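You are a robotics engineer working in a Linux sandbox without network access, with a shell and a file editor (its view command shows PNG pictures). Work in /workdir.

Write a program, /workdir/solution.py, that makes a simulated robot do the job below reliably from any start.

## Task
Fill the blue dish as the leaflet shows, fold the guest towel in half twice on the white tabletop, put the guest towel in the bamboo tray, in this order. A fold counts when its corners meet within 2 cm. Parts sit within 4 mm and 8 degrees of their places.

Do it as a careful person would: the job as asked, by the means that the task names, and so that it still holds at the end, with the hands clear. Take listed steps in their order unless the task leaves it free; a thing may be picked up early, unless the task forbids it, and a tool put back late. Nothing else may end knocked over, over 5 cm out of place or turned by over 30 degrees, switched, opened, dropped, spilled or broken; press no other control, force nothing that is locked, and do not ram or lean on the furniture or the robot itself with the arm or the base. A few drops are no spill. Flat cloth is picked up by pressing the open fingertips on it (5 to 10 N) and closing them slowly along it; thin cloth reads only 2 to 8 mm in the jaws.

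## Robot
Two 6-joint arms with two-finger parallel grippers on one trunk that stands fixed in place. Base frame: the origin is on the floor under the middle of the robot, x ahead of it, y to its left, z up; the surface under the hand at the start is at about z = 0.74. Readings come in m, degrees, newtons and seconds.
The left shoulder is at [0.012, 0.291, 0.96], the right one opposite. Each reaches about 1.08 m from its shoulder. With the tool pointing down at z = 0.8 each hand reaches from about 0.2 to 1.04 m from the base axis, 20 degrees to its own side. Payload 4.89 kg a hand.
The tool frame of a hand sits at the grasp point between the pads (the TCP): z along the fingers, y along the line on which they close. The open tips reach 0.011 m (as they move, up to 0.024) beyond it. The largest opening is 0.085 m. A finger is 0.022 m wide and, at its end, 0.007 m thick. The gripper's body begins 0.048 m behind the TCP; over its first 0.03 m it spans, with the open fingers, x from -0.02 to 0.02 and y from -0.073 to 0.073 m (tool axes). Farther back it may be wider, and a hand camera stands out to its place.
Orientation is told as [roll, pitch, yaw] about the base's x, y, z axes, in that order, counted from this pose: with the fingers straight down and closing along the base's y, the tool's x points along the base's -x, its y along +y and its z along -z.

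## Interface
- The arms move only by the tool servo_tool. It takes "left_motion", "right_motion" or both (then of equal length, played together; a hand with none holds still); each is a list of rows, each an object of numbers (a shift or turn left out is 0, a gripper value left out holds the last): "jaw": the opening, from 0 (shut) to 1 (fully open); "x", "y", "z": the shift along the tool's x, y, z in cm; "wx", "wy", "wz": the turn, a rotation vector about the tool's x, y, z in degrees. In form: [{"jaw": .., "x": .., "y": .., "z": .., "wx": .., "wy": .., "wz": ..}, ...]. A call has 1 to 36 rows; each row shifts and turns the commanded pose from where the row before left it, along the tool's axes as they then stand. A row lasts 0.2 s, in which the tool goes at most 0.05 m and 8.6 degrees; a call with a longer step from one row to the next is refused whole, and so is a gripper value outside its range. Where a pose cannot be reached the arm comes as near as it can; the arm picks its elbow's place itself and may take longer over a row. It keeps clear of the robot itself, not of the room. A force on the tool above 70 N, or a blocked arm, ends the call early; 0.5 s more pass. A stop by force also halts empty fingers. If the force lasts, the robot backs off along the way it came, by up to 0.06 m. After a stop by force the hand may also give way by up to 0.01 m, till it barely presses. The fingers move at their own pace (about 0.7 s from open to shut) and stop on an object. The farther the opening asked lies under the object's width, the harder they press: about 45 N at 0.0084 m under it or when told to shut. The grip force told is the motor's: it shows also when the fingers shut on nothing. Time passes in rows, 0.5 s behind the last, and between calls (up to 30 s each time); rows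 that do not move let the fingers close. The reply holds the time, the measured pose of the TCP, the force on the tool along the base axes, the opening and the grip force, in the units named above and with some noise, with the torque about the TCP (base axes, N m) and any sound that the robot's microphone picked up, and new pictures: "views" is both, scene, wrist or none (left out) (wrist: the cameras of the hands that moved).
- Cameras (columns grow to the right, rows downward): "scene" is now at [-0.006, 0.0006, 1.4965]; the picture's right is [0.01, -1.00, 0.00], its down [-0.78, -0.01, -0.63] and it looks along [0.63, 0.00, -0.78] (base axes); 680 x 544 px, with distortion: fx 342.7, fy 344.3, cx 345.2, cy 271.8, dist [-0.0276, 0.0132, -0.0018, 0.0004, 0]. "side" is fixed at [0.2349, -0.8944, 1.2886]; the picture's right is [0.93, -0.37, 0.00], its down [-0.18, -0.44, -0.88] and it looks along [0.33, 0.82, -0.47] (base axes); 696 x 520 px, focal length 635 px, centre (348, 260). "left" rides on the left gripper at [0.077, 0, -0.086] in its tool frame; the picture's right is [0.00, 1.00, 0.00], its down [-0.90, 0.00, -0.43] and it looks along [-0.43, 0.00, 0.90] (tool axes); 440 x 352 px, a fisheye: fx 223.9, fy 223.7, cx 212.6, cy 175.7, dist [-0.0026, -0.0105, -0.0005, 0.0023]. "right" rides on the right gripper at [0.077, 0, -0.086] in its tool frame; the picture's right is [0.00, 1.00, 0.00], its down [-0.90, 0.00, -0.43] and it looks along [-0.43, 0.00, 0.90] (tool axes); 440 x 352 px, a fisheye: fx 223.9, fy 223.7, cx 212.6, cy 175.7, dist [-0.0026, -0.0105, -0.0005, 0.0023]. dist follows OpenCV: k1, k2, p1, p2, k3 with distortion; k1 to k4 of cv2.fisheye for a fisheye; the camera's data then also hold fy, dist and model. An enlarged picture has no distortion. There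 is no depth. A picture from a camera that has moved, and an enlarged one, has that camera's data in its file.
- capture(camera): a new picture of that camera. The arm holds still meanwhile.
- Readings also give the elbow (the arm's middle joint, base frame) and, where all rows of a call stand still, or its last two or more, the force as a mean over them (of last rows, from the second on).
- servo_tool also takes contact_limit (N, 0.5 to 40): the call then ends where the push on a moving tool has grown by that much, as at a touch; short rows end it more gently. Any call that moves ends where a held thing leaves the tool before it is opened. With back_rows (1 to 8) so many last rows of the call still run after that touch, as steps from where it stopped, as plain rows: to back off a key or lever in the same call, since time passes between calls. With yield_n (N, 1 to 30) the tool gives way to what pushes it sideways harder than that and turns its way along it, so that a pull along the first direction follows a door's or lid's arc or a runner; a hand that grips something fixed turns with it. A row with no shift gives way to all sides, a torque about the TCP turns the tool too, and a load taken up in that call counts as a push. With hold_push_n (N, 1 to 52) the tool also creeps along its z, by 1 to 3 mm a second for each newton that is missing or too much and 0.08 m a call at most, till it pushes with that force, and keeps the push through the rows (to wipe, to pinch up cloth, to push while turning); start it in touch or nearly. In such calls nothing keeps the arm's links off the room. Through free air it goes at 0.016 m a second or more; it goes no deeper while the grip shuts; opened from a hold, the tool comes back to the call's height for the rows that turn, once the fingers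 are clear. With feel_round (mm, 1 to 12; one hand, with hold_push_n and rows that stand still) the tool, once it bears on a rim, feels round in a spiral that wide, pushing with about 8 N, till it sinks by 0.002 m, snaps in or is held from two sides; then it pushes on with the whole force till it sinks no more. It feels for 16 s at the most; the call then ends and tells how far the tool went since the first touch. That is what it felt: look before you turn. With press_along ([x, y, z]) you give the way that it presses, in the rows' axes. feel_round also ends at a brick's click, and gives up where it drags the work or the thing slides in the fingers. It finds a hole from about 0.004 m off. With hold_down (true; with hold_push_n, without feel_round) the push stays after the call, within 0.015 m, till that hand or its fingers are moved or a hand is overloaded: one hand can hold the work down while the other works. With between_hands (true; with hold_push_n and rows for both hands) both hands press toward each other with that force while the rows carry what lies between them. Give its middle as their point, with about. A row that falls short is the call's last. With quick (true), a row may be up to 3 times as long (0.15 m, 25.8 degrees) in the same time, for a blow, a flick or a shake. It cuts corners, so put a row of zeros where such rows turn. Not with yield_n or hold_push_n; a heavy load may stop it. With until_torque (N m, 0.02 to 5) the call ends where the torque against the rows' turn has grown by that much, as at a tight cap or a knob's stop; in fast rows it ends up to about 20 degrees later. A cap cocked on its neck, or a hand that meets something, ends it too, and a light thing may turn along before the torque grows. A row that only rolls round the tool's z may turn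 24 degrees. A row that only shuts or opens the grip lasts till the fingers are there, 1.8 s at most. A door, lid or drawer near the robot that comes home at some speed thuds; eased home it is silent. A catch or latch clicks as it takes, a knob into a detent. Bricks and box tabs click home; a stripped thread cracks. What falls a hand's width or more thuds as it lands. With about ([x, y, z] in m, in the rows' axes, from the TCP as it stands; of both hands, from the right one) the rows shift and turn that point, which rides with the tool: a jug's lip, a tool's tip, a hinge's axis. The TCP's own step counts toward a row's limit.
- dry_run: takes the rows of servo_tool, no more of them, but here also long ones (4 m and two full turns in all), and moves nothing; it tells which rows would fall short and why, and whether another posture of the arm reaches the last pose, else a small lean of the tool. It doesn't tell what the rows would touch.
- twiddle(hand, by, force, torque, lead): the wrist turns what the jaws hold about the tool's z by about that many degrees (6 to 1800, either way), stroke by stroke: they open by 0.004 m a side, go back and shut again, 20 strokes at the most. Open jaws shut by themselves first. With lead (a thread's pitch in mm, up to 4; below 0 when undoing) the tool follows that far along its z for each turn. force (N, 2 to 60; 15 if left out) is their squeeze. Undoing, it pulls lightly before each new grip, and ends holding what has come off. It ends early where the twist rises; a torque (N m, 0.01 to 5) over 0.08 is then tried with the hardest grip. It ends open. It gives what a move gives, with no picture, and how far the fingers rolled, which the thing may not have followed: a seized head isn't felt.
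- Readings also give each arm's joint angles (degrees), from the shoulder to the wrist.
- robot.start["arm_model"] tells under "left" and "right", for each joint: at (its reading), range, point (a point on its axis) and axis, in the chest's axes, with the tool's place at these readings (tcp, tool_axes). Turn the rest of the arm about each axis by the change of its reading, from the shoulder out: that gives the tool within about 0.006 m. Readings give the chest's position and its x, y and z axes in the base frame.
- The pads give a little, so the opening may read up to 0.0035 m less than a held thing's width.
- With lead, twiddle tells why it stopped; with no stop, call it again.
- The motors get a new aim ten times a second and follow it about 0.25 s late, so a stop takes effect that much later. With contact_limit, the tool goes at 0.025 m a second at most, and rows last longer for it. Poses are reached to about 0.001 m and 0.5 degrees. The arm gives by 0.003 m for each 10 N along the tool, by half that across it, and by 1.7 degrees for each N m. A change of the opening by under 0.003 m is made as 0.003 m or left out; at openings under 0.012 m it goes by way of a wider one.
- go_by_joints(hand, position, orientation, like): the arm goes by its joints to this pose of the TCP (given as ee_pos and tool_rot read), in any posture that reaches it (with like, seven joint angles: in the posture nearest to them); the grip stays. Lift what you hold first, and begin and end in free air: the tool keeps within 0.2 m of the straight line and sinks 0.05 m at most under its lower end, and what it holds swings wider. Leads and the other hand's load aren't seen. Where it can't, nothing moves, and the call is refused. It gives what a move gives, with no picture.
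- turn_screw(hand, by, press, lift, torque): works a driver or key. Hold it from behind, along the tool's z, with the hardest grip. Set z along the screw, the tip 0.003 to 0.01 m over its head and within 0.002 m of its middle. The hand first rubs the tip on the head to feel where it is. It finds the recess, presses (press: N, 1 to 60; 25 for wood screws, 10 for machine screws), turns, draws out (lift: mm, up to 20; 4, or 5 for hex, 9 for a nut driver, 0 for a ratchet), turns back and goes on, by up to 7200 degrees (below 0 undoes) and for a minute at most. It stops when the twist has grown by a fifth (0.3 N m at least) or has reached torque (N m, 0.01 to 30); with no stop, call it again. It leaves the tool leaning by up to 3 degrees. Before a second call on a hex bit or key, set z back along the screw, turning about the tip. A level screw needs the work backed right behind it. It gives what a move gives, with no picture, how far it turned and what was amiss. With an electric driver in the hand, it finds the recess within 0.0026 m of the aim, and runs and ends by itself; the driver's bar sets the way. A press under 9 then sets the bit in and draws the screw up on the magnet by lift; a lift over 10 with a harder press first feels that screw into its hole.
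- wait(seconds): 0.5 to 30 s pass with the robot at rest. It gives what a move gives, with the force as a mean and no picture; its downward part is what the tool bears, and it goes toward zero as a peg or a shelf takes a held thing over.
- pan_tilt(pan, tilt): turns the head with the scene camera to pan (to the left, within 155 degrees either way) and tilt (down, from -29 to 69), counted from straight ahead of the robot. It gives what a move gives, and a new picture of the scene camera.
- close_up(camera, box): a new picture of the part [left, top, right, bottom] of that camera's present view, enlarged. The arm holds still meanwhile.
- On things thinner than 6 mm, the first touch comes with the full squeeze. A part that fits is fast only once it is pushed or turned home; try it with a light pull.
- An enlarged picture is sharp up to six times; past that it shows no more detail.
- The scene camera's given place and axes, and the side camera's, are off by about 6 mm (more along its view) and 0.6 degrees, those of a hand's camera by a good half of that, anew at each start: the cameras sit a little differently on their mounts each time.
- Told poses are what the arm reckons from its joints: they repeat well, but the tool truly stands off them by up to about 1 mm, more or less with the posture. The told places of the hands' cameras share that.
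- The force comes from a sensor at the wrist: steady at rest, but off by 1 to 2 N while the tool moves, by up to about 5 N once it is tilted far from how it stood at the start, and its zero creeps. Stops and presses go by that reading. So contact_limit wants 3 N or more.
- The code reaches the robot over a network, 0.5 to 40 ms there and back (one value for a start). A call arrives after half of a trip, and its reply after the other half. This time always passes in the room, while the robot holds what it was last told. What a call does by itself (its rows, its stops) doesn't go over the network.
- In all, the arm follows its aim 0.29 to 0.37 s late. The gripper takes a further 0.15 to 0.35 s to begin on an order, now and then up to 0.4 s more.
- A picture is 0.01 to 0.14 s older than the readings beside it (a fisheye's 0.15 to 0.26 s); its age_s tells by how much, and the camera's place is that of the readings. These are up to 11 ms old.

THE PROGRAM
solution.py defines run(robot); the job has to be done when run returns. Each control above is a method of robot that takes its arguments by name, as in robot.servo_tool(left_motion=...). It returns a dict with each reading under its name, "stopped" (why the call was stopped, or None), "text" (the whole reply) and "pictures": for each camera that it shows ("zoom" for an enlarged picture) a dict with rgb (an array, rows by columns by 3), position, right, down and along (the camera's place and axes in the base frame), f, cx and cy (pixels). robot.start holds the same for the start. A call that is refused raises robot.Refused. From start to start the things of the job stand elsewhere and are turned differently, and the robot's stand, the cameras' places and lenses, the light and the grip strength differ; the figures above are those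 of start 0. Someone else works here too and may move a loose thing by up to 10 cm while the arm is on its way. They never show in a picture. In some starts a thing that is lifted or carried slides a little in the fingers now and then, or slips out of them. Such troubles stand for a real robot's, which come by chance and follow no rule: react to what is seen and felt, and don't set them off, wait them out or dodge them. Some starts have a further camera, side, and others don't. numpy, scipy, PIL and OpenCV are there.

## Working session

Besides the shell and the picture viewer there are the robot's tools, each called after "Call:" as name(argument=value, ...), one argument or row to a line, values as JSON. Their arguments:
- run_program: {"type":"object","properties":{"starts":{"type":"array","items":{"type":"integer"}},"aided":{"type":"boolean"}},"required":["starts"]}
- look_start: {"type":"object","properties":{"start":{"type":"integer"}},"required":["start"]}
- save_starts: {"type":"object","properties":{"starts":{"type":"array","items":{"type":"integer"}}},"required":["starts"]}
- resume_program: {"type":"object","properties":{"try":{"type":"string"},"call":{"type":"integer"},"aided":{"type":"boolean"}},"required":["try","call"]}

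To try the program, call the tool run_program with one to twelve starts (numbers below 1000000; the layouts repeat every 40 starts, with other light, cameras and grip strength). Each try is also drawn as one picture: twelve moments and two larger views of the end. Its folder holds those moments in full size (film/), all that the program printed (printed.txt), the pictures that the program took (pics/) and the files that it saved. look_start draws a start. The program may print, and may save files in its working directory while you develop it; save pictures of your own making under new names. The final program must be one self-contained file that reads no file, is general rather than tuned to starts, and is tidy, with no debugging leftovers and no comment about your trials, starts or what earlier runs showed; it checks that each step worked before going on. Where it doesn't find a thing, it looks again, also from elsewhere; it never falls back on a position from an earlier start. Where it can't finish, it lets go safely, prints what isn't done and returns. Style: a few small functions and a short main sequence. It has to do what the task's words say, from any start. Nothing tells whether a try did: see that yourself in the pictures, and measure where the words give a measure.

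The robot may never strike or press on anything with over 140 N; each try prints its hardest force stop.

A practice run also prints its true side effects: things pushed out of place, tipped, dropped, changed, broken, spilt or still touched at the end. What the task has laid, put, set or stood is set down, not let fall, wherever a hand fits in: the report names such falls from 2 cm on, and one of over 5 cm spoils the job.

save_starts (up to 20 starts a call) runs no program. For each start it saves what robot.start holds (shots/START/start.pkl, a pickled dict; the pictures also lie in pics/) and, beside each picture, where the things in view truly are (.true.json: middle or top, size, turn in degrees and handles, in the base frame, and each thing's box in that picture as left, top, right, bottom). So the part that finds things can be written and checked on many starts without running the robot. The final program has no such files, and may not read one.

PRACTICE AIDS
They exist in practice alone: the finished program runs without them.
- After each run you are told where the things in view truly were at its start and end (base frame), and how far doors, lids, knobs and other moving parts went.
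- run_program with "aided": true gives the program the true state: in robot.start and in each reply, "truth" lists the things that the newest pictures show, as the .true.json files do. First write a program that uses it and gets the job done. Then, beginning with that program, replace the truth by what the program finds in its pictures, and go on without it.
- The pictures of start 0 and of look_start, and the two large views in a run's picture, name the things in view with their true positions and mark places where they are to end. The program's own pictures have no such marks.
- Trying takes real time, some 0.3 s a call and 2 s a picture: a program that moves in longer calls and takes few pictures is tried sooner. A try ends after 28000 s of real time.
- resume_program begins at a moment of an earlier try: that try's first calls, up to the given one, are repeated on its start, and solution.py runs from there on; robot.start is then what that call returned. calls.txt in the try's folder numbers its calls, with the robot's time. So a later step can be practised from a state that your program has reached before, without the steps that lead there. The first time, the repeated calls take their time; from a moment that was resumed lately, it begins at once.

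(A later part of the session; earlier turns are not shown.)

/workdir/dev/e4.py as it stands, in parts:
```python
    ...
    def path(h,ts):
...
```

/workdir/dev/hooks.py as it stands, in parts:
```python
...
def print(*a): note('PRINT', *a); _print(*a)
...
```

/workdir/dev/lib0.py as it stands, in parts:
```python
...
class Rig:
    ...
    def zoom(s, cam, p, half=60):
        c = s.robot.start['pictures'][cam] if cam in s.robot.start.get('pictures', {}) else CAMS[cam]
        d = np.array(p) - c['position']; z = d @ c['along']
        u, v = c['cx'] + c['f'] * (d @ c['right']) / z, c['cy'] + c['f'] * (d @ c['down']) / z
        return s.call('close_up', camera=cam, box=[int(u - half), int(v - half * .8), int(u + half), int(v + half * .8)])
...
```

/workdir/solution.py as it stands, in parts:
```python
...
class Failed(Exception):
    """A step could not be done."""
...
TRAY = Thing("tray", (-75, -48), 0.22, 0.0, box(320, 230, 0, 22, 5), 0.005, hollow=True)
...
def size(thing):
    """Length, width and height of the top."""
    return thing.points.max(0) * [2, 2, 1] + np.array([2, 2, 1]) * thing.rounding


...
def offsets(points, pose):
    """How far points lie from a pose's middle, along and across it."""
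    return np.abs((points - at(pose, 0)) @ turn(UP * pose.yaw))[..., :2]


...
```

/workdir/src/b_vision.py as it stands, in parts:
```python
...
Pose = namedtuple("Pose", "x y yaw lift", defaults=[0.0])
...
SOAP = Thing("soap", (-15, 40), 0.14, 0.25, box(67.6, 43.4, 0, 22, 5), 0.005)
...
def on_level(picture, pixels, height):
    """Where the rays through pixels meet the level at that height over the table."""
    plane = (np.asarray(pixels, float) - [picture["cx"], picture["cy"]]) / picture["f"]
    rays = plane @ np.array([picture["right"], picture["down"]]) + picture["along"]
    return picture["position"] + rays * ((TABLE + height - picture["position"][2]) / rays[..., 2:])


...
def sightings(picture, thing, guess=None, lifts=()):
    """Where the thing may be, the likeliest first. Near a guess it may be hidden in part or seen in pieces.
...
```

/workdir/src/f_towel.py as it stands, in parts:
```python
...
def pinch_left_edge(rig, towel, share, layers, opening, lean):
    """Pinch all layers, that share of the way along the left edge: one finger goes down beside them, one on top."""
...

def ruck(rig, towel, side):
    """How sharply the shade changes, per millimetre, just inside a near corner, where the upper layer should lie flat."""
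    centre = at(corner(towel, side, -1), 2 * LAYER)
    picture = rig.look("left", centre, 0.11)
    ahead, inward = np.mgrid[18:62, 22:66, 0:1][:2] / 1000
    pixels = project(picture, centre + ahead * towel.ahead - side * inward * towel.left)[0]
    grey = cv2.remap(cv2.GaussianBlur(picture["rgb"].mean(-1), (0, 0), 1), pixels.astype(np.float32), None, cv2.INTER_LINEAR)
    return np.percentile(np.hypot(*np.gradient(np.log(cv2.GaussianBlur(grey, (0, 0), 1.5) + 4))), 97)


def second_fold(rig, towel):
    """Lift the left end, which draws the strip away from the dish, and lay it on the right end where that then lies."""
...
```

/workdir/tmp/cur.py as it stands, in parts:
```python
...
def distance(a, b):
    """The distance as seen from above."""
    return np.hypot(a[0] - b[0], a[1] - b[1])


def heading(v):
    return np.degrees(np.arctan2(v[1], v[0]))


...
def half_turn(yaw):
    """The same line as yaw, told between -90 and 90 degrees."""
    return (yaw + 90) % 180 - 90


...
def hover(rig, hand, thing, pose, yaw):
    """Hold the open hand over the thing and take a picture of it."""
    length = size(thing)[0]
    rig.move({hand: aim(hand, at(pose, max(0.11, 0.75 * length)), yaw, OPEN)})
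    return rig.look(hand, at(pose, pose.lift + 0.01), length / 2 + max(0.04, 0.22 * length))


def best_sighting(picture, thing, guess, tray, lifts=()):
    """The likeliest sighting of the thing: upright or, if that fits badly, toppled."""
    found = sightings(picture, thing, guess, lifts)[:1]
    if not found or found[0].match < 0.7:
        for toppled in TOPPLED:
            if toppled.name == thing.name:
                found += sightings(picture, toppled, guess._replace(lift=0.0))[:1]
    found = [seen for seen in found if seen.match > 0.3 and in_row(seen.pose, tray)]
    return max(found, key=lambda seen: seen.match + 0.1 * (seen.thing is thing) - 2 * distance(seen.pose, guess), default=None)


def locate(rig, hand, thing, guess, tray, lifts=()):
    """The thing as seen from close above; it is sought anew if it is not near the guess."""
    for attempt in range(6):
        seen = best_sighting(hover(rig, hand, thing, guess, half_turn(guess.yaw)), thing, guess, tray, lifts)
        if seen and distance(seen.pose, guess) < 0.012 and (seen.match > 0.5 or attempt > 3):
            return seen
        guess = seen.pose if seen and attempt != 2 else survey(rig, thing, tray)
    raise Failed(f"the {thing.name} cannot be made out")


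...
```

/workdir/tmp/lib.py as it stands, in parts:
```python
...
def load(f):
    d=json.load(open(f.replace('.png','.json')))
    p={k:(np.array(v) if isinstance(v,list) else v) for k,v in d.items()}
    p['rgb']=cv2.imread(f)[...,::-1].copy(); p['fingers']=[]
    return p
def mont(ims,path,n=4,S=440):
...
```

```bash
cd /workdir; ls runs | tail -30; cat tmp/lib.py; cat tmp/build.sh; cat dev/hooks.py; cat tmp/meas.py; cat tmp/cur.py
```

```text
032_start36
032_start37
032_start38
032_start39
042_start118
042_start167
042_start192
042_start205
042_start213
042_start228
042_start240
042_start257
042_start264
042_start270
042_start272
042_start30
043_start30
044_start30
045_start0
045_start1
045_start24
045_start28
045_start39
045_start7
046_start0
046_start1
046_start28
046_start39
046_start5
046_start7
import glob,cv2,numpy as np,json
def load(f):
    d=json.load(open(f.replace('.png','.json')))
    p={k:(np.array(v) if isinstance(v,list) else v) for k,v in d.items()}
    p['rgb']=cv2.imread(f)[...,::-1].copy(); p['fingers']=[]
    return p
def mont(ims,path,n=4,S=440):
    out=[]
    for name,im in ims:
        h,w=im.shape[:2]; s=S/max(h,w); im=cv2.resize(np.ascontiguousarray(im),(int(w*s),int(h*s)))
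        c=np.zeros((S,S,3),np.uint8); c[:im.shape[0],:im.shape[1]]=im[...,::-1]
        cv2.putText(c,name,(3,18),0,0.6,(0,0,255),2); out.append(c)
    while len(out)%n: out.append(np.zeros((S,S,3),np.uint8))
    cv2.imwrite(path,np.vstack([np.hstack(out[i:i+n]) for i in range(0,len(out),n)]))
cd /workdir; cat src/*.py "$@" dev/hooks.py > solution.py; python3 -c "exec(open('/workdir/solution.py').read())"

import pickle, functools
np.set_printoptions(precision=3, suppress=True, linewidth=200)
LOG = []
NAMES = {'dish': 'guest dish', 'drainer': 'slatted drainer', 'soap': 'guest soap', 'nailbrush': 'guest nailbrush', 'tray': 'bamboo tray', 'towel': 'guest towel'}
TRUTH = {}
class Spy:
    def __init__(s, robot):
        s._r = robot; s.start = robot.start; s.Refused = robot.Refused; s.n = 0; s.t = 0
        for t in robot.start.get('truth', []): TRUTH[t['name']] = t
    def __getattr__(s, name):
        f = getattr(s._r, name)
        def g(**k):
            r = f(**k); s.n += 1; s.t = r.get('time_s', s.t)
            for t in r.get('truth', []) or []: TRUTH[t['name']] = t
            if r.get('stopped'): note('  stop', r['stopped'][:90])
            return r
        return g
def note(*a):
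    LOG.append(' '.join(map(str, ('#%d' % SPY.n, 't%.0f' % SPY.t) + a)))
def terr(name, p):
    t = TRUTH.get(NAMES[name])
    if not t: return '(%.4f %.4f %.1f l%.1f)' % (p.x, p.y, p.yaw, p.lift * 1000)
    c = t.get('centre', t.get('top'))
    return 'tilt%d ' % t.get('tilt', 0) + 'err(%.1f %.1f %.1f l%.1f)' % ((p.x - c[0]) * 1000, (p.y - c[1]) * 1000, half_turn(p.yaw - t['yaw']), p.lift * 1000 - (t['foot_top_z'][0] - TABLE) * 1000 if 'foot_top_z' in t else 0)
PICS = []
_sightings = sightings
def sightings(picture, thing, guess=None, free=()):
    r = _sightings(picture, thing, guess, free)
    if guess is not None: note('  see', thing.name, *([terr(thing.name, r[0].pose), 'm%.2f' % r[0].match, 'l%.1f' % (r[0].pose.lift * 1000)] if r else ['none']))
    PICS.append(dict(n=SPY.n, pic=picture, thing=thing.name, guess=None if guess is None else tuple(guess), free=free, truth=dict(TRUTH)))
    return r
def wrap(name):
    f = globals()[name]
    def g(rig, *a, **k):
        note(name, 'begin')
        try: r = f(rig, *a, **k)
        except Failed as e: note(name, 'FAILED', e); raise
        note(name, 'end', 'R', rig.pose('right')[:3], 'w %.1f %.1f' % (rig.opening('left') * 1000, rig.opening('right') * 1000))
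        return r
    globals()[name] = g
for _n in ['pick', 'set_down', 'pinch', 'put_aside', 'draw_aside']:
    if _n in globals(): wrap(_n)
_outlines = colour_mask
def colour_mask(picture, thing, *a):
    if thing is TOWEL: PICS.append(dict(n=SPY.n, pic=picture, thing='towel', guess=None, truth=dict(TRUTH)))
    return _outlines(picture, thing, *a)
def towel_truth(rig, tag, zoom=None):
    t = TRUTH.get('guest towel')
    if zoom and t:
        c = np.array(t['own_corners']).mean(0) if zoom == 1 else np.array(t.get('centre'))
        lens = rig.robot.start['pictures'].get('side')
        if lens:
            u, v = project(lens, np.array(t['centre']))[0]; h = 130
            r = rig.robot.close_up(camera='side', box=[int(max(0, u - h)), int(max(0, v - h * .75)), int(min(696, u + h)), int(min(520, v + h * .75))])
            PICS.append(dict(n=SPY.n, pic=dict(r['pictures']['zoom'], fingers=[]), thing=None, tag=tag, guess=None)); t = TRUTH.get('guest towel')
    if not t: return
    C = np.array(t['own_corners']) * 1000
    if np.linalg.norm(C[0] - C[1]) > 300:
        u = unit((C[0] - C[1]) * [1, 1, 0]); M = np.array([u, np.cross(u, UP), UP])
        note('TOWEL', tag, 'C0', C[0], 'C1', C[1], '3-0', (M @ (C[3] - C[0])).round(), '2-1', (M @ (C[2] - C[1])).round(), 'top', t['top_z'])
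    else:
        a = heading(np.array(t['centre']) * 1000 - C.mean(0)) + 33.5; u = direction(a); M = np.array([u, np.cross(u, UP), UP])
        note('TOWEL', tag, 'C1', C[1], *[(M @ (C[k] - C[1])).round() for k in (2, 3, 0)], 'spread %.1f' % max(distance(a, b) for a in C for b in C), '3d %.1f' % max(np.linalg.norm(a - b) for a in C for b in C), 'top', t['top_z'], t['lies_open'], t['centre'], 'dir %.0f' % a)
def snap(rig, tag, hand='left'):
    lens = rig.robot.start['pictures'].get('side')
    if lens:
        (u, v), d = project(lens, rig.tips(hand)); h = 0.1 * lens['f'] / d
        r = rig.robot.close_up(camera='side', box=[int(max(0, u - h)), int(max(0, v - h * .6)), int(min(696, u + h)), int(min(520, v + h * .9))])
        PICS.append(dict(n=SPY.n, pic=dict(r['pictures']['zoom'], fingers=[]), thing=None, tag=tag, guess=None))
    towel_truth(rig, tag)
_fd = Rig.feel_down
def fd(self, hand, depth):
    z = self.tips(hand)[2]; _fd(self, hand, depth)
    note('  felt %.1f of %.1f, tips %.1f' % ((z - self.tips(hand)[2]) * 1000, depth * 1000, (self.tips(hand)[2] - TABLE) * 1000), self.readings[hand + '_force'])
Rig.feel_down = fd
_vt = view_towel
def view_towel(rig, tray):
    t = _vt(rig, tray)
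    try: f = folds_in(t)
    except Failed: f = 9
    note('extent', t.extent, 'folds', f, 'in tray', is_in_tray(t, tray))
    towel_truth(rig, 'tray' if distance(t.middle, tray) < 0.1 else 'fold%d' % f, 2)
    return t
_cs = corner_shift
def corner_shift(rig, hand, towel, side, end):
    r = _cs(rig, hand, towel, side, end); note('  corner shift', hand, side, end, r * 1000); return r
_print = print
def print(*a): note('PRINT', *a); _print(*a)
_run = run
def run(robot):
    global SPY, VARIANT
    import os
    VARIANT = int(os.getcwd().split('start')[-1].split('_')[0])
    SPY = Spy(robot)
    try: (main if 'main' in globals() else _run)(SPY)
    finally:
        open('log.txt', 'w').write('\n'.join(LOG) + '\n'); pickle.dump(PICS, open('pics.pkl', 'wb'))
import numpy as np,sys,itertools
for line in sys.stdin:
    v=line.split(); s=v[0]; v=np.array(v[1:],float); d=v[:3]; u=np.array([np.cos(np.radians(d[2])),np.sin(np.radians(d[2]))])
    e=[np.linalg.norm(v[3+3*k:5+3*k]-d[:2]-u*a) for k,a in enumerate((-23.4,-23.4,48.4))]; y=[abs((v[5+3*k]-d[2]+90)%180-90) for k in range(3)]
    C=v[12:].reshape(4,3); P=list(itertools.combinations(C,2))
    print(s,'parts mm',np.round(e,1),'deg',max(y),'| corners from above %.1f, with height %.1f'%(max(np.linalg.norm((a-b)[:2]) for a,b in P),max(np.linalg.norm(a-b) for a,b in P)))
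"""Fill the soap dish, fold the guest towel twice and lay it in the bamboo tray."""
from collections import namedtuple
from contextlib import contextmanager, suppress

import cv2
import numpy as np
from scipy.optimize import least_squares
from scipy.spatial.transform import Rotation

TABLE = 0.74
UP = np.array([0.0, 0.0, 1.0])


class Failed(Exception):
    """A step could not be done."""


# ---------------------------------------------------------------- geometry

def unit(v):
    return np.asarray(v, float) / np.linalg.norm(v)


def distance(a, b):
    """The distance as seen from above."""
    return np.hypot(a[0] - b[0], a[1] - b[1])


def heading(v):
    return np.degrees(np.arctan2(v[1], v[0]))


def direction(yaw):
    return np.array([np.cos(np.radians(yaw)), np.sin(np.radians(yaw)), 0.0])


def turn(rotation_vector):
    return Rotation.from_rotvec(rotation_vector, degrees=True).as_matrix()


def half_turn(yaw):
    """The same line as yaw, told between -90 and 90 degrees."""
    return (yaw + 90) % 180 - 90


def at(point, height):
    """The point at that height over the table."""
    return np.array([point[0], point[1], TABLE + height])


def box(length, width, low, high, rounding=0.0):
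    """Centres of the corner roundings of a box that is given in millimetres."""
    x, y = length / 2 - rounding, width / 2 - rounding
    return np.array([(i, j, k) for i in (-x, x) for j in (-y, y) for k in (low + rounding, high - rounding)]) / 1000


# ---------------------------------------------------------------- things

# A thing's colour is told against the table's white: its range of hues, its least chroma and its least brightness.
# Its points, swollen by its rounding, span its outline. Of a hollow thing, only the rim is sure to show that colour.
Thing = namedtuple("Thing", "name hues chroma brightness points rounding hollow", defaults=[0.0, False])
# A thing's pose: yaw in degrees, lift is the height of its foot over the table.
Pose = namedtuple("Pose", "x y yaw lift", defaults=[0.0])

DISH = Thing("dish", (105, 160), 0.13, 0.0, np.vstack([box(143, 65.7, 8, 16, 3.6), box(143, 63, 0, 8, 3.6)]), 0.0036, hollow=True)
DRAINER = Thing("drainer", (-75, -51), 0.22, 0.25, np.vstack([box(84.4, 54.3, 13.5, 17), box(69, 54.3, 0, 13)]))
SOAP = Thing("soap", (-15, 40), 0.14, 0.25, box(67.6, 43.4, 0, 22, 5), 0.005)
BRUSH = Thing("nailbrush", (-51.5, -22), 0.18, 0.0, box(31.5, 53.5, 12, 28, 4.2), 0.0042)
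TRAY = Thing("tray", (-75, -48), 0.22, 0.0, box(320, 230, 0, 22, 5), 0.005, hollow=True)
TOWEL = Thing("towel", (165, 205), 0.15, 0.0, box(277, 421, 0, 5))
# The things as they look on their side, on their end or on their back.
TOPPLED = (SOAP._replace(points=box(22, 67.6, 0, 43.4, 5)),
           BRUSH._replace(points=box(16, 53.5, 0, 31.5, 4.2)),
           BRUSH._replace(points=box(16, 31.5, 0, 53.5, 4.2)),
           BRUSH._replace(points=box(31.5, 53.5, 0, 16, 4.2), hollow=True))


def size(thing):
    """Length, width and height of the top."""
    return thing.points.max(0) * [2, 2, 1] + np.array([2, 2, 1]) * thing.rounding


def placed(points, pose):
    return np.asarray(points) @ turn(UP * pose.yaw).T + at(pose, pose.lift)


def offsets(points, pose):
    """How far points lie from a pose's middle, along and across it."""
    return np.abs((points - at(pose, 0)) @ turn(UP * pose.yaw))[..., :2]


# ---------------------------------------------------------------- pictures

SIDES = np.array([direction(yaw)[:2] for yaw in range(0, 360, 6)])
# Widths of streaks to cut off and of gaps to bridge. The last two part a thing from its neighbours, but would cut off a rim.
CLEANINGS = (0, 0.006), (0.002, 0), (0.007, 0.006), (0.012, 0)


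def project(picture, points):
    """Pixels and depths of points in a picture without distortion."""
    offset = np.asarray(points) - picture["position"]
    depth = offset @ picture["along"]
    plane = np.stack([offset @ picture["right"], offset @ picture["down"]], -1) / depth[..., None]
    return plane * picture["f"] + [picture["cx"], picture["cy"]], depth


def on_level(picture, pixels, height):
    """Where the rays through pixels meet the level at that height over the table."""
    plane = (np.asarray(pixels, float) - [picture["cx"], picture["cy"]]) / picture["f"]
    rays = plane @ np.array([picture["right"], picture["down"]]) + picture["along"]
    return picture["position"] + rays * ((TABLE + height - picture["position"][2]) / rays[..., 2:])


def colours(rgb):
    """Hue, chroma and brightness of each pixel against the white of the table, which makes up a picture's brighter part."""
    logs = np.log(cv2.GaussianBlur(rgb.astype(np.float32), (0, 0), 1.2) + 4)
    whites = logs[logs[..., 1] >= np.percentile(logs[..., 1], 60)]
    red, blue = (logs[..., k] - logs[..., 1] - np.median(whites[:, k] - whites[:, 1]) for k in (0, 2))
    return np.degrees(np.arctan2(blue, red)), np.hypot(red, blue), np.exp(logs.max(-1) - np.median(whites[:, 1]))


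def silhouette(picture, points):
    """The pixels that a convex body with these corners covers."""
    corners = cv2.convexHull(project(picture, points)[0].round().astype(np.int32))
    return cv2.fillConvexPoly(np.zeros(picture["rgb"].shape[:2], np.uint8), corners, 1) > 0


def colour_mask(picture, thing):
    """The pixels in the thing's colour, but for those of the fingers."""
    hue, chroma, brightness = colours(picture["rgb"])
    low, high = thing.hues
    mask = ((hue - low) % 360 < high - low) & (chroma > thing.chroma) & (brightness > thing.brightness)
    for finger in picture["fingers"]:
        mask &= ~silhouette(picture, finger)
    return mask.astype(np.uint8)


def outlines(picture, mask, streak=0.0, gap=0.006):
    """The outlines, in pixels, of a mask's patches, largest first. Streaks are cut off and gaps bridged."""
    scale = picture["f"] / (picture["position"][2] - TABLE)
    streak, gap = (int(width / 2 * scale) * 2 + 3 for width in (streak, gap))
    mask = cv2.morphologyEx(mask, cv2.MORPH_OPEN, cv2.getStructuringElement(cv2.MORPH_ELLIPSE, (streak, streak)))
    mask = cv2.morphologyEx(mask, cv2.MORPH_CLOSE, np.ones((gap, gap), np.uint8))
    found = cv2.findContours(mask, cv2.RETR_EXTERNAL, cv2.CHAIN_APPROX_NONE)[0]
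    return [outline[:, 0] for outline in sorted(found, key=cv2.contourArea, reverse=True) if cv2.contourArea(outline) > 40]


def misfit(picture, hull, thing, pose):
    """By how many pixels a patch's hull stands out from the thing's shape on every side."""
    pixels, depth = project(picture, placed(thing.points, pose))
    return (hull @ SIDES.T).max(0) - (pixels @ SIDES.T + (thing.rounding * picture["f"] / depth)[:, None]).max(0)


def fit(picture, hull, thing, guess, free):
    """The pose near guess in which the thing, hidden in part or not, shows this hull, and the share of sides that match."""
    def misfits(values):
        gaps = misfit(picture, hull, thing, Pose(*values, *guess[free:]))
        return np.where(gaps > 0, gaps, -2 * np.log1p(np.abs(gaps) / 2))
    result = least_squares(misfits, guess[:free], x_scale=[0.001, 0.001, 1, 0.001][:free], max_nfev=40)
    result = least_squares(misfits, result.x, x_scale=[0.001, 0.001, 1, 0.001][:free], max_nfev=40, loss="cauchy", f_scale=1.5)
    return Pose(*result.x, *guess[free:]), np.exp(-(result.fun / 2.5) ** 2).mean()


Sighting = namedtuple("Sighting", "pose match hull thing picture")


def sighting(picture, hull, hulls, thing, start, free):
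    """The thing fitted to a hull and to the other pieces of it that show."""
    pose = fit(picture, hull, thing, start, free)[0]
    pieces = np.vstack([hull] + [piece for piece in hulls if misfit(picture, piece, thing, pose).max() < 6])
    return Sighting(*fit(picture, pieces, thing, pose, free), pieces, thing, picture)


def is_plausible(seen, mask, guess):
    """Whether the fitted thing lies near the guess and, unless it is hollow, shows its colour over much of its shape."""
    if not -0.005 < seen.pose.lift < 0.06 or distance(seen.pose, guess) > 0.14:
< truncated lines 326-707 >
...) - width) > 0.004:
        raise Failed(f"the {part.thing.name} has slipped out")
    tips, yaw = rig.tips("right"), rig.pose("right")[3]
    meant = Pose(*tips[:2], yaw, tips[2] - TABLE + part.depth - height)
    for pose, match, *_ in sightings(picture, part.thing, meant, [meant.lift]):
        along, sunk = (at(pose, 0) - tips) @ direction(yaw), meant.lift - pose.lift
        if match > 0.5 and distance(pose, meant) < 0.03 and abs(pose.yaw - yaw) < 15 and -0.005 < sunk < 0.02:
            return direction(yaw) * along * (abs(along) > 0.002) - UP * max(sunk, 0)
    return np.zeros(3)


def line_up(rig, part, dish, tray):
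    """Bring the held part over its seat, by sight of both; returns its slide in the hand and the dish's pose."""
    known = [dish]
    for _ in range(4):
        goal = seat(part, known[-1])
        rig.move({"right": holding(part, goal._replace(lift=CARRY_LIFT))}, 0.025)
        picture = rig.look("right", at(goal, 0.02) - direction(half_turn(goal.yaw)) * 0.03, 0.115)
        slide = slide_in_hand(rig, picture, part)
        seen = best_sighting(picture, DISH, known[-1], tray)
        if not seen:
            break
        for dish in known:
            if distance(seen.pose, dish) < 0.004 and abs(seen.pose.yaw - dish.yaw) < 3:
                return slide, dish
        known.append(seen.pose)
    raise Failed("the dish is not where it was")


def set_down(rig, part, dish, tray):
    """Lower the held part onto its seat, anew if it meets the rim, and let go; returns whether it got right down."""
    for _ in range(3):
        slide, dish = line_up(rig, part, dish, tray)
        goal = shifted(holding(part, seat(part, dish)), -slide)
        depth = rig.pose("right")[2] - goal[2]
        rig.move({"right": shifted(goal, UP * depth)}, 0.01)
        rig.feel_down("right", depth + 0.003)
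        landed = rig.pose("right")[2] < goal[2] + 0.008
        if landed:
            break
    leave(rig)
    return landed


def put_in_dish(rig, part, dish, tray):
    """Put one part in its place, by touch and by sight; returns the dish's pose."""
    pose, landed = survey(rig, part.thing, tray), True
    for tries_left in range(12, -1, -1):
        dish = locate(rig, "right", DISH, dish, tray).pose
        seen = locate(rig, "right", part.thing, pose, tray, (0.0, part.lift))
        on_dish, upright = is_on_dish(seen.pose, dish), seen.thing is part.thing
        level, landed = landed and upright and seen.match > 0.5, False
        if level and is_seated(part, seen.pose, dish):
            return dish
        if tries_left:
            with second_chance(rig, ["right"]):
                if not on_dish and is_hemmed_in(seen, dish):
                    draw_aside(rig, seen, dish, tray)
                elif not upright or (on_dish and not level):
                    put_aside(rig, part, seen, dish, tray, roll=not on_dish)
                else:
                    pick(rig, part, seen.pose)
                    landed = set_down(rig, part, dish, tray)
            pose = Pose(*rig.tips("right")[:2], rig.pose("right")[3], part.lift * landed)
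    raise Failed(f"the {part.thing.name} is not in its place")


def fill_dish(rig, tray):
    dish = calibrate(rig, "right", DISH, survey(rig, DISH, tray), tray)
    if divider_side(hover(rig, "right", DISH, dish, half_turn(dish.yaw)), dish) < 0:
        dish = dish._replace(yaw=dish.yaw + 180)
    # The soap sits loose on the drainer, so it is checked once more at the end.
    for part in (*PARTS, PARTS[1]):
        dish = put_in_dish(rig, part, dish, tray)


# ---------------------------------------------------------------- the towel

# The towel as seen from above. A corner is named by its side and its end, 1 standing for left and for far.
Cloth = namedtuple("Cloth", "outline middle left ahead extent")
SIDE = {"left": 1, "right": -1}
LAYER = 0.005
# The outline's extent along left and ahead after 0, 1 and 2 folds, and how far off it is when corners just fail to meet.
SHAPES = (((0.431, 0.292), (0.03, 0.03)), ((0.434, 0.147), (0.02, 0.012)), ((0.218, 0.144), (0.013, 0.02)))


def towel_outline(rig, hand, centre, radius, height):
    picture = rig.look(hand, at(centre, 0), radius)
    found = outlines(picture, colour_mask(picture, TOWEL))
    if not found:
        raise Failed("the towel is not where it was")
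    return on_level(picture, found[0], height) * [1, 1, 0]


def cloth(outline):
    middle, _, yaw = cv2.minAreaRect(outline[:, :2].astype(np.float32))
    ahead = direction((yaw + 45) % 90 - 45)
    left = np.cross(UP, ahead)
    return Cloth(outline, np.array([*middle, 0]), left, ahead, np.ptp([outline @ left, outline @ ahead], axis=1))


def survey_towel(rig, tray):
    for picture in overviews(rig, tray):
        for outline in outlines(picture, colour_mask(picture, TOWEL)):
            towel = cloth(on_level(picture, outline, LAYER))
            if 0.01 < towel.extent.prod() < 0.2 and in_row(Pose(*towel.middle), tray):
                return towel
    raise Failed("the towel is not to be seen")


def view_towel(rig, tray):
    """The towel as the left hand's camera sees it from high above its middle."""
    towel = survey_towel(rig, tray)
    for _ in range(3):
        centre = towel.middle
        rig.move({"left": aim("left", at(centre, 0.3), 0, OPEN)})
        towel = cloth(towel_outline(rig, "left", centre, 0.3, LAYER * (2 if towel.extent[0] < 0.3 else 1)))
        if distance(towel.middle, centre) < 0.04:
            break
    return towel


def folds_in(towel):
    for folds, (extent, tolerance) in enumerate(SHAPES):
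        if (np.abs(towel.extent - extent) < tolerance).all():
            return folds
    raise Failed("the towel lies neither flat nor neatly folded")


def corner(towel, side, end):
    return towel.outline[np.argmax(towel.outline @ (side * towel.left + end * towel.ahead))]


def corner_shift(rig, hand, towel, side, end):
    """How far a corner lies from where it was seen before."""
    before = corner(towel, side, end)
    return corner(towel._replace(outline=towel_outline(rig, hand, before, 0.05, LAYER)), side, end) - before


def come_down(rig, spots, yaws, opening, height, lean=(0, 0)):
    """Bring the fingertips, so far apart, to just over the cloth."""
    rig.move({hand: aim(hand, at(spots[hand], height + 0.07), yaws[hand], opening, lean) for hand in spots})
    rig.grip(spots, opening)
    rig.move({hand: aim(hand, at(spots[hand], height + 0.003), yaws[hand], opening, lean) for hand in spots}, 0.005, contact_limit=10)


def check_hold(rig, hands):
    if min(rig.opening(hand) for hand in hands) < 0.0022:
        raise Failed("the towel is not in the fingers")


def pinch(rig, hands, opening):
    """Press the open fingertips on the cloth and close them slowly along it."""
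    rows = [{}] * 4 + [{"jaw": float(width / OPEN)} for width in np.linspace(opening, 0, 10)] + [{}] * 3
    rig.servo({hand: rows for hand in hands}, hold_push_n=7)
    check_hold(rig, hands)


def pinch_left_edge(rig, towel, share, layers, opening, lean):
    """Pinch all layers, that share of the way along the left edge: one finger goes down beside them, one on top."""
    spot = corner(towel, 1, -1) * (1 - share) + corner(towel, 1, 1) * share
    beside = towel.outline[np.abs((towel.outline - spot) @ towel.ahead) < 0.012]
    spot += towel.left * (((beside - spot) @ towel.left).max() + 0.005 - opening / 2)
    come_down(rig, {"left": spot}, {"left": heading(towel.ahead)}, opening, LAYER * (layers + 1) / 2 + 0.002, -towel.left * lean)
    if np.linalg.norm(corner_shift(rig, "left", towel, 1, -1)) > 0.006 * layers:
        raise Failed("the towel has moved")
    pinch(rig, ["left"], opening)


def arch(rig, hand, start, end, height, angles):
    """Poses along half an ellipse from start to end; past its top the wrist leans ahead of the fingers."""
    back = unit((start - end) * [1, 1, 0])
    poses = []
    for angle in angles:
        tips = start + (end - start) * (1 - np.cos(np.radians(angle))) / 2 + UP * height * np.sin(np.radians(angle))
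        poses.append(aim(hand, tips, rig.pose(hand)[3], 0, back * max(0, angle - 90) / 2))
    return poses


def release(rig, hands, opening, onward):
    """Open the fingers and draw them off the edge, so that what was pinched up rolls out flat."""
    rig.grip(hands, opening)
    rig.shift(hands, onward * 0.07, 0.008)
    rig.shift(hands, UP * 0.06)
    rig.grip(hands, OPEN)


def square_up(rig, towel, tray):
    """Draw the towel by its near corners to a place beside the tray where both hands reach it; False if it lies there."""
    spots = {hand: corner(towel, side, -1) + towel.ahead * 0.04 - side * towel.left * 0.03 for hand, side in SIDE.items()}
    left_x, right_x = (min(spots[hand][0], max(tray.x - 0.13, 0.51)) for hand in HANDS)
    left_y = tray.y - size(TRAY)[1] / 2 - 0.062
    right_y = left_y - np.sqrt(distance(*spots.values()) ** 2 - (left_x - right_x) ** 2)
    goals = {"left": np.array([left_x, left_y, 0]), "right": np.array([right_x, right_y, 0])}
    if max(distance(goals[hand], spots[hand]) for hand in HANDS) < 0.015:
        return False
    twist = heading(goals["left"] - goals["right"]) - heading(spots["left"] - spots["right"])
    come_down(rig, spots, {hand: heading(-side * towel.left) for hand, side in SIDE.items()}, 0.04, LAYER)
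    ways = {hand: np.array([*(goals[hand] - spots[hand]), twist, 0, 0]) for hand in HANDS}
    shares = [0] * 4 + list(np.linspace(0, 1, 20))
    rig.follow({hand: [rig.pose(hand) + ways[hand] * share for share in shares] for hand in HANDS}, hold_push_n=5)
    rig.shift(HANDS, UP * 0.06)
    rig.grip(HANDS, OPEN)
    return True


def first_fold(rig, towel):
    """Lay the far edge on the near one, with a hand at each corner."""
    spots = {hand: corner(towel, side, 1) - towel.ahead * 0.015 - side * towel.left * 0.024 for hand, side in SIDE.items()}
    come_down(rig, spots, {hand: heading(-side * towel.left) for hand, side in SIDE.items()}, 0.04, LAYER)
    if max(np.linalg.norm(corner_shift(rig, hand, towel, side, 1)) for hand, side in SIDE.items()) > 0.013:
        raise Failed("the towel has moved")
    pinch(rig, HANDS, 0.04)
    starts = {hand: at(rig.tips(hand), LAYER) for hand in HANDS}
    ends = {}
    for hand, side in SIDE.items():
        # The left corner stays a little short sideways: it gains that much on the inside of the second fold.
        near, far = corner(towel, side, -1), corner(towel, side, 1)
        sideways = (far - near) @ towel.left * (0.5 + 0.3 * side) - 0.024 * side
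        ends[hand] = at(near + towel.ahead * (0.066 - 0.006 * side) + towel.left * sideways, 0.022)

    def swing(angles):
        rig.follow({hand: arch(rig, hand, starts[hand], ends[hand], 0.085, angles) for hand in HANDS})
        check_hold(rig, HANDS)

    try:
        swing(range(9, 91, 9))
        for hand, side in SIDE.items():
            ends[hand] += towel.ahead * np.clip(corner_shift(rig, hand, towel, side, -1) @ towel.ahead - 0.015, -0.015, 0.015)
        swing(range(99, 181, 9))
    except Failed:
        for angle in (90, 45, 9):
            rig.move({hand: arch(rig, hand, starts[hand], ends[hand], 0.085, [angle])[0] for hand in HANDS}, 0.02)
        raise
    release(rig, HANDS, 0.021, -towel.ahead)


def second_fold(rig, towel):
    """Lift the left end, which draws the strip away from the dish, and lay it on the right end where that then lies."""
    pinch_left_edge(rig, towel, 0.36, 2, 0.045, 8)
    start, yaw = rig.tips("left"), rig.pose("left")[3]
    across = (start - corner(towel, 1, -1)) @ towel.ahead
    rig.move({"left": aim("left", at(start + towel.left * 0.03, 0.2), yaw, 0)}, 0.012)
    rig.move({"left": aim("left", at(start - towel.left * 0.06, 0.14), yaw, 0)}, 0.012)
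    check_hold(rig, ["left"])
    top = rig.tips("left")
    lying = towel._replace(outline=towel_outline(rig, "left", top - towel.left * 0.21, 0.11, LAYER))
    near, far = corner(lying, -1, -1), corner(lying, -1, 1)
    if not (0.1 < distance(near, far) < 0.18 and (top - near) @ towel.left > 0.12):
        raise Failed("the towel's right end is not to be seen")
    end = at(near + unit(far - near) * across + towel.left * 0.065, 0.03)
    rig.follow({"left": arch(rig, "left", at(2 * top - end, LAYER), end, top[2] - TABLE - 0.017, range(96, 181, 6))})
    release(rig, ["left"], 0.025, -towel.left)


def draw_into_tray(rig, towel, tray):
    """Take the towel by its last crease and draw it over the rim. The wrist trails, which keeps the layers even."""
    pinch_left_edge(rig, towel, 0.5, 4, 0.05, 25)
    left = direction(tray.yaw + 90)
    goal = at(tray, 0) + left * (towel.extent[0] - 0.152)
    rig.move({"left": aim("left", at(rig.tips("left") - towel.left * 0.005, 0.055), rig.pose("left")[3], 0, towel.left * 17)}, 0.008)
    for short, height, lean in ((0.09, 0.055, 17), (0.0, 0.045, 17), (-0.003, 0.035, -40)):
        rig.move({"left": aim("left", at(goal - left * short, height), tray.yaw, 0, left * lean)}, 0.012)
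        check_hold(rig, ["left"])
    rig.grip(["left"], 0.04, rows=3)
    rig.shift(["left"], -tool_axes(rig.pose("left"))[:, 2] * 0.08, 0.01)
    rig.grip(["left"], OPEN)


def is_in_tray(towel, tray):
    return (offsets(towel.outline, tray) < size(TRAY)[:2] / 2 + 0.003).all()


def fold_towel(rig, tray):
    tray = calibrate(rig, "left", TRAY, survey(rig, TRAY), tray)
    for tries_left in range(9, -1, -1):
        towel = view_towel(rig, tray)
        folds = folds_in(towel)
        if folds == 2:
            return
        if tries_left:
            with second_chance(rig, HANDS):
                if folds == 1:
                    second_fold(rig, towel)
                elif tries_left < 5 or not square_up(rig, towel, tray):
                    first_fold(rig, towel)
    raise Failed("the towel is not folded twice")


def put_in_tray(rig, tray):
    for tries_left in range(4, -1, -1):
        rig.park()
        tray = locate(rig, "left", TRAY, tray, tray).pose
        towel = view_towel(rig, tray)
        if folds_in(towel) == 2 and is_in_tray(towel, tray):
            return
        if not tries_left or corner(towel, 1, -1)[1] > tray.y + 0.08:
            break
        with second_chance(rig, ["left"]):
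            draw_into_tray(rig, towel, tray)
    raise Failed("the towel does not lie in the tray")


# ---------------------------------------------------------------- the job

def run(robot):
    rig = Rig(robot)
    to_do = {"fill the dish": fill_dish, "fold the towel twice": fold_towel, "put the towel in the tray": put_in_tray}
    try:
        tray = survey(rig, TRAY)
        for name, step in list(to_do.items()):
            step(rig, tray)
            del to_do[name]
    except Exception as trouble:
        print(f"Stopped: {trouble}. Not done: {', '.join(to_do)}.")
    for hand in HANDS:
        with suppress(Failed):
            rig.let_go([hand])
            rig.park([hand])
```

```bash
cd /workdir; ls runs/042_start167; ls runs/042_start167/pics | grep png | tr '\n' ' '; cat runs/042_start167/printed.txt; tail -30 runs/042_start167/calls.txt | cut -c1-150
```

```text
calls.txt
film
film.png
pics
printed.txt
solution.py
000_left.png 000_right.png 000_scene.png 000_side.png 002_zoom.png 005_zoom.png 007_zoom.png 010_zoom.png 013_zoom.png 015_zoom.png 017_zoom.png 021_zoom.png 023_zoom.png 026_zoom.png 028_zoom.png 040_zoom.png 042_zoom.png 045_zoom.png 054_zoom.png 063_zoom.png 065_zoom.png 069_zoom.png 071_zoom.png 073_zoom.png 076_zoom.png 085_zoom.png 093_zoom.png 095_zoom.png 099_zoom.png 101_zoom.png 103_zoom.png 106_zoom.png 114_zoom.png 122_zoom.png 124_zoom.png 128_zoom.png 130_zoom.png 132_zoom.png 136_zoom.png 138_zoom.png 141_zoom.png 144_zoom.png 147_zoom.png 149_zoom.png 153_zoom.png 155_zoom.png 158_zoom.png 160_zoom.png 164_zoom.png Trying again: the drainer is not in the fingers
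Stopped: the soap cannot be made out. Not done: fill the dish, fold the towel twice, put the towel in the tray.
114 196.8 s close_up
115 198.3 s servo_tool
116 200.9 s servo_tool
117 200.9 s close_up
118 204.0 s servo_tool
119 204.0 s close_up
120 205.4 s servo_tool
121 208.1 s servo_tool
122 208.1 s close_up
123 211.2 s servo_tool
124 211.2 s close_up
125 212.6 s servo_tool
126 215.2 s servo_tool
127 215.2 s close_up
128 218.3 s servo_tool
129 218.4 s close_up
130 219.7 s servo_tool
131 222.3 s servo_tool
132 222.4 s close_up
133 225.4 s servo_tool
134 225.5 s close_up
135 226.9 s servo_tool
136 229.6 s servo_tool
137 229.6 s close_up
138 231.0 s servo_tool
139 232.1 s servo_tool
140 233.1 s servo_tool
141 234.1 s servo_tool
142 235.1 s servo_tool
143 236.2 s servo_tool
```

```bash
cd /workdir; python3 - <<'E'
import re
s=open('src/a_head.py').read()
print(s[-1500:])
E
cat > tmp/t20.py <<'E'
import sys; sys.path.insert(0,'tmp')
from lib import *
exec(open('good/solution_042.py').read())
fs=sorted(glob.glob('runs/042_start167/pics/*zoom.png'))[-24:]
ims=[]
for f in fs:
    p=load(f); 
    ims.append((f[-12:-9],p['rgb']))
mont(ims,'tmp/a.png',6,260)
E
python3 tmp/t20.py
```

```text
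"""Fill the soap dish, fold the guest towel twice and lay it in the bamboo tray."""
from collections import namedtuple
from contextlib import contextmanager, suppress

import cv2
import numpy as np
from scipy.optimize import least_squares
from scipy.spatial.transform import Rotation

TABLE = 0.74
UP = np.array([0.0, 0.0, 1.0])


class Failed(Exception):
    """A step could not be done."""


# ---------------------------------------------------------------- geometry

def unit(v):
    return np.asarray(v, float) / np.linalg.norm(v)


def distance(a, b):
    """The distance as seen from above."""
    return np.hypot(a[0] - b[0], a[1] - b[1])


def heading(v):
    return np.degrees(np.arctan2(v[1], v[0]))


def direction(yaw):
    return np.array([np.cos(np.radians(yaw)), np.sin(np.radians(yaw)), 0.0])


def turn(rotation_vector):
    return Rotation.from_rotvec(rotation_vector, degrees=True).as_matrix()


def half_turn(yaw):
    """The same line as yaw, told between -90 and 90 degrees."""
    return (yaw + 90) % 180 - 90


def at(point, height):
    """The point at that height over the table."""
    return np.array([point[0], point[1], TABLE + height])


def box(length, width, low, high, rounding=0.0):
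    """Centres of the corner roundings of a box that is given in millimetres."""
    x, y = length / 2 - rounding, width / 2 - rounding
    return np.array([(i, j, k) for i in (-x, x) for j in (-y, y) for k in (low + rounding, high - rounding)]) / 1000
```

View /workdir/tmp/a.png

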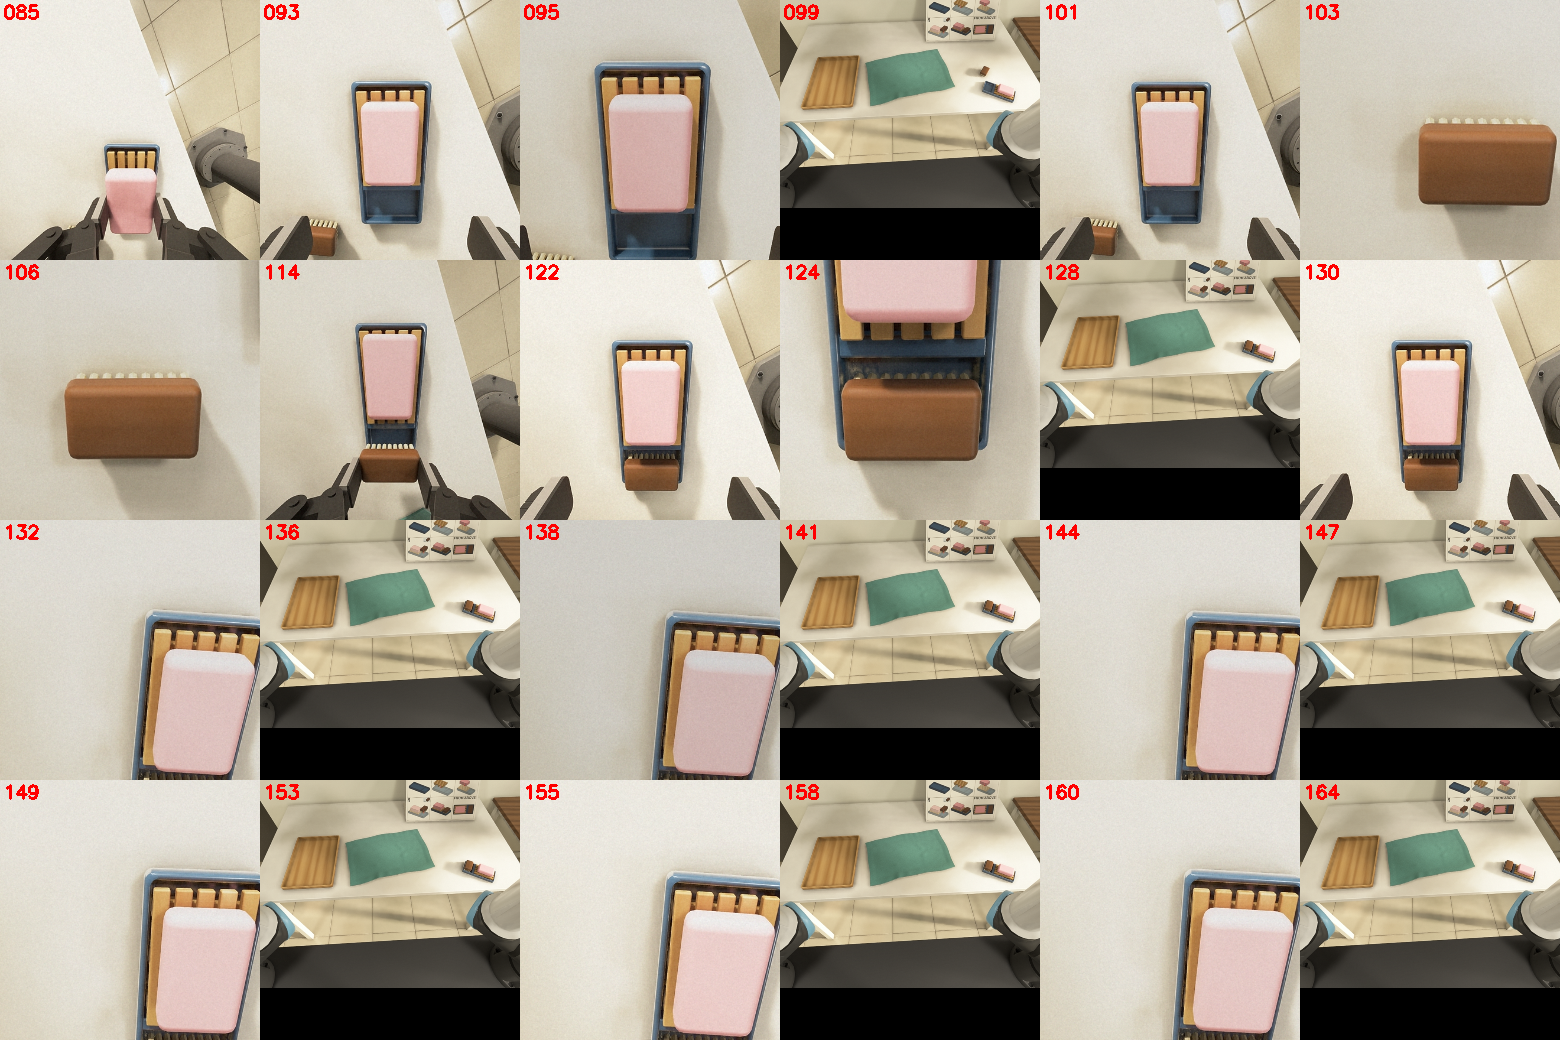

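```bash
cd /workdir; python3 - <<'E'
s=open('src/b_vision.py').read()
s=s.replace('''# The things as they look on their side, on their end or on their back.
''','''# The soap as it looks in glaring light, and the things as they look on their side, on their end or on their back.
PALE_SOAP = SOAP._replace(chroma=0.07)
''')
open('src/b_vision.py','w').write(s)
s=open('src/d_find.py').read()
s=s.replace('''    """The likeliest sighting of the thing: upright or, if that fits badly, toppled."""
    found = sightings(picture, thing, guess, lifts)[:1]
    if not found or found[0].match < 0.7:
''','''    """The likeliest sighting of the thing: as it should look or, if that fits badly, paler or toppled."""
    found = sightings(picture, thing, guess, lifts)[:1]
    if not found or found[0].match < 0.7:
        if thing is SOAP:
            found += [seen._replace(thing=SOAP) for seen in sightings(picture, PALE_SOAP, guess, lifts)[:1]]
''')
s=s.replace('''    """The thing as seen from close above; it is sought anew if it is not near the guess."""
    for attempt in range(6):
        seen = best_sighting(hover(rig, hand, thing, guess, half_turn(guess.yaw)), thing, guess, tray, lifts)
        if seen and distance(seen.pose, guess) < 0.012 and (seen.match > 0.5 or attempt > 3):
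''','''    """The thing as seen from close above; it is sought anew, and viewed from other sides, if it is not near the guess."""
    for attempt, swerve in enumerate((0, 0, 0, 45, -45, 0, 0)):
        seen = best_sighting(hover(rig, hand, thing, guess, half_turn(guess.yaw + swerve)), thing, guess, tray, lifts)
        if seen and distance(seen.pose, guess) < 0.012 and (seen.match > 0.5 or attempt > 4):
''')
open('src/d_find.py','w').write(s)
E
cat src/*.py > tmp/cur.py
cat > tmp/t20.py <<'E'
import sys; sys.path.insert(0,'tmp')
from lib import *
exec(open('tmp/cur.py').read())
np.set_printoptions(precision=3,suppress=True)
tray=Pose(0.65,0.3,0)
for k in ('095','132','138','144','149','155','160'):
    p=load(f'runs/042_start167/pics/{k}_zoom.png')
    c=on_level(p,[p['rgb'].shape[1]/2,p['rgb'].shape[0]/2],0.01)
    tray=Pose(c[0],c[1]+0.6,0)
    g=Pose(c[0],c[1],heading(-p['down']),0)
    s=best_sighting(p,SOAP,g,tray,(0.0,0.022))
    print(k, s and (np.array(s.pose),s.match,s.thing is SOAP))
E
python3 tmp/t20.py
```

```text
095 (array([   0.454,   -0.491, -121.003,    0.029]), np.float64(0.7205586807840353), True)
132 (array([   0.455,   -0.483, -122.376,    0.022]), np.float64(0.5877947965130066), True)
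138 (array([   0.455,   -0.483, -122.401,    0.022]), np.float64(0.595643475961405), True)
144 (array([   0.455,   -0.483, -122.701,    0.022]), np.float64(0.582006830556588), True)
149 (array([   0.455,   -0.483, -122.406,    0.022]), np.float64(0.5736433213204062), True)
155 (array([   0.455,   -0.483, -122.305,    0.022]), np.float64(0.5841693651273593), True)
160 (array([   0.454,   -0.483, -122.618,    0.022]), np.float64(0.6077621125857617), True)
```

```bash
cd /workdir; cp src/f_towel.py tmp/f_towel_with_ruck.py; python3 - <<'E'
s=open('src/f_towel.py').read()
i=s.index('def ruck('); j=s.index('def second_fold(')
s=s[:i]+s[j:]
s=s.replace('def pinch_left_edge(rig, towel, share, layers, opening, lean):','def pinch_left_edge(rig, towel, tray, share, layers, opening, lean):')
s=s.replace('''.max() + 0.005 - opening / 2)
''','''.max() + 0.005 - opening / 2)
    if abs((offsets(spot, tray) - size(TRAY)[:2] / 2).max()) < opening / 2:
        raise Failed("the tray's rim would be pinched with the towel")
''')
s=s.replace('def second_fold(rig, towel):','def second_fold(rig, towel, tray):')
s=s.replace('pinch_left_edge(rig, towel, 0.36','pinch_left_edge(rig, towel, tray, 0.36')
s=s.replace('pinch_left_edge(rig, towel, 0.5','pinch_left_edge(rig, towel, tray, 0.5')
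s=s.replace('second_fold(rig, towel)\n','second_fold(rig, towel, tray)\n')
open('src/f_towel.py','w').write(s)
E
cat src/*.py > solution.py; diff solution.py good/solution_042.py; python3 -c "exec(open('solution.py').read())"; python3 -m pyflakes solution.py 2>&1 | head
python3 - <<'E'
import glob,json
ys=[]
for f in glob.glob('/workdir/shots/*/pics/000_scene.true.json'):
    d=json.load(open(f)); 
    d=d if isinstance(d,list) else d.get('things',d)
    for t in d:
        if t['name']=='bamboo tray': ys.append(t['yaw'])
import numpy as np
print(len(ys),np.round(sorted(set(np.round(ys)))))
E
```

```text
71,72c71
< # The soap as it looks in glaring light, and the things as they look on their side, on their end or on their back.
< PALE_SOAP = SOAP._replace(chroma=0.07)
---
> # The things as they look on their side, on their end or on their back.
434c433
<     """The likeliest sighting of the thing: as it should look or, if that fits badly, paler or toppled."""
---
>     """The likeliest sighting of the thing: upright or, if that fits badly, toppled."""
437,438d435
<         if thing is SOAP:
<             found += [seen._replace(thing=SOAP) for seen in sightings(picture, PALE_SOAP, guess, lifts)[:1]]
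447,450c444,447
<     """The thing as seen from close above; it is sought anew, and viewed from other sides, if it is not near the guess."""
<     for attempt, swerve in enumerate((0, 0, 0, 45, -45, 0, 0)):
<         seen = best_sighting(hover(rig, hand, thing, guess, half_turn(guess.yaw + swerve)), thing, guess, tray, lifts)
<         if seen and distance(seen.pose, guess) < 0.012 and (seen.match > 0.5 or attempt > 4):
---
>     """The thing as seen from close above; it is sought anew if it is not near the guess."""
>     for attempt in range(6):
>         seen = best_sighting(hover(rig, hand, thing, guess, half_turn(guess.yaw)), thing, guess, tray, lifts)
>         if seen and distance(seen.pose, guess) < 0.012 and (seen.match > 0.5 or attempt > 3):
719c716
< def pinch_left_edge(rig, towel, tray, share, layers, opening, lean):
---
> def pinch_left_edge(rig, towel, share, layers, opening, lean):
724,725d720
<     if abs((offsets(spot, tray) - size(TRAY)[:2] / 2).max()) < opening / 2:
<         raise Failed("the tray's rim would be pinched with the towel")
800c795
< def second_fold(rig, towel, tray):
---
> def second_fold(rig, towel):
802c797
<     pinch_left_edge(rig, towel, tray, 0.36, 2, 0.045, 8)
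---
>     pinch_left_edge(rig, towel, 0.36, 2, 0.045, 8)
820c815
<     pinch_left_edge(rig, towel, tray, 0.5, 4, 0.05, 25)
---
>     pinch_left_edge(rig, towel, 0.5, 4, 0.05, 25)
846c841
<                     second_fold(rig, towel, tray)
---
>                     second_fold(rig, towel)
python3.13: No module named pyflakes
341 [-90.]
```

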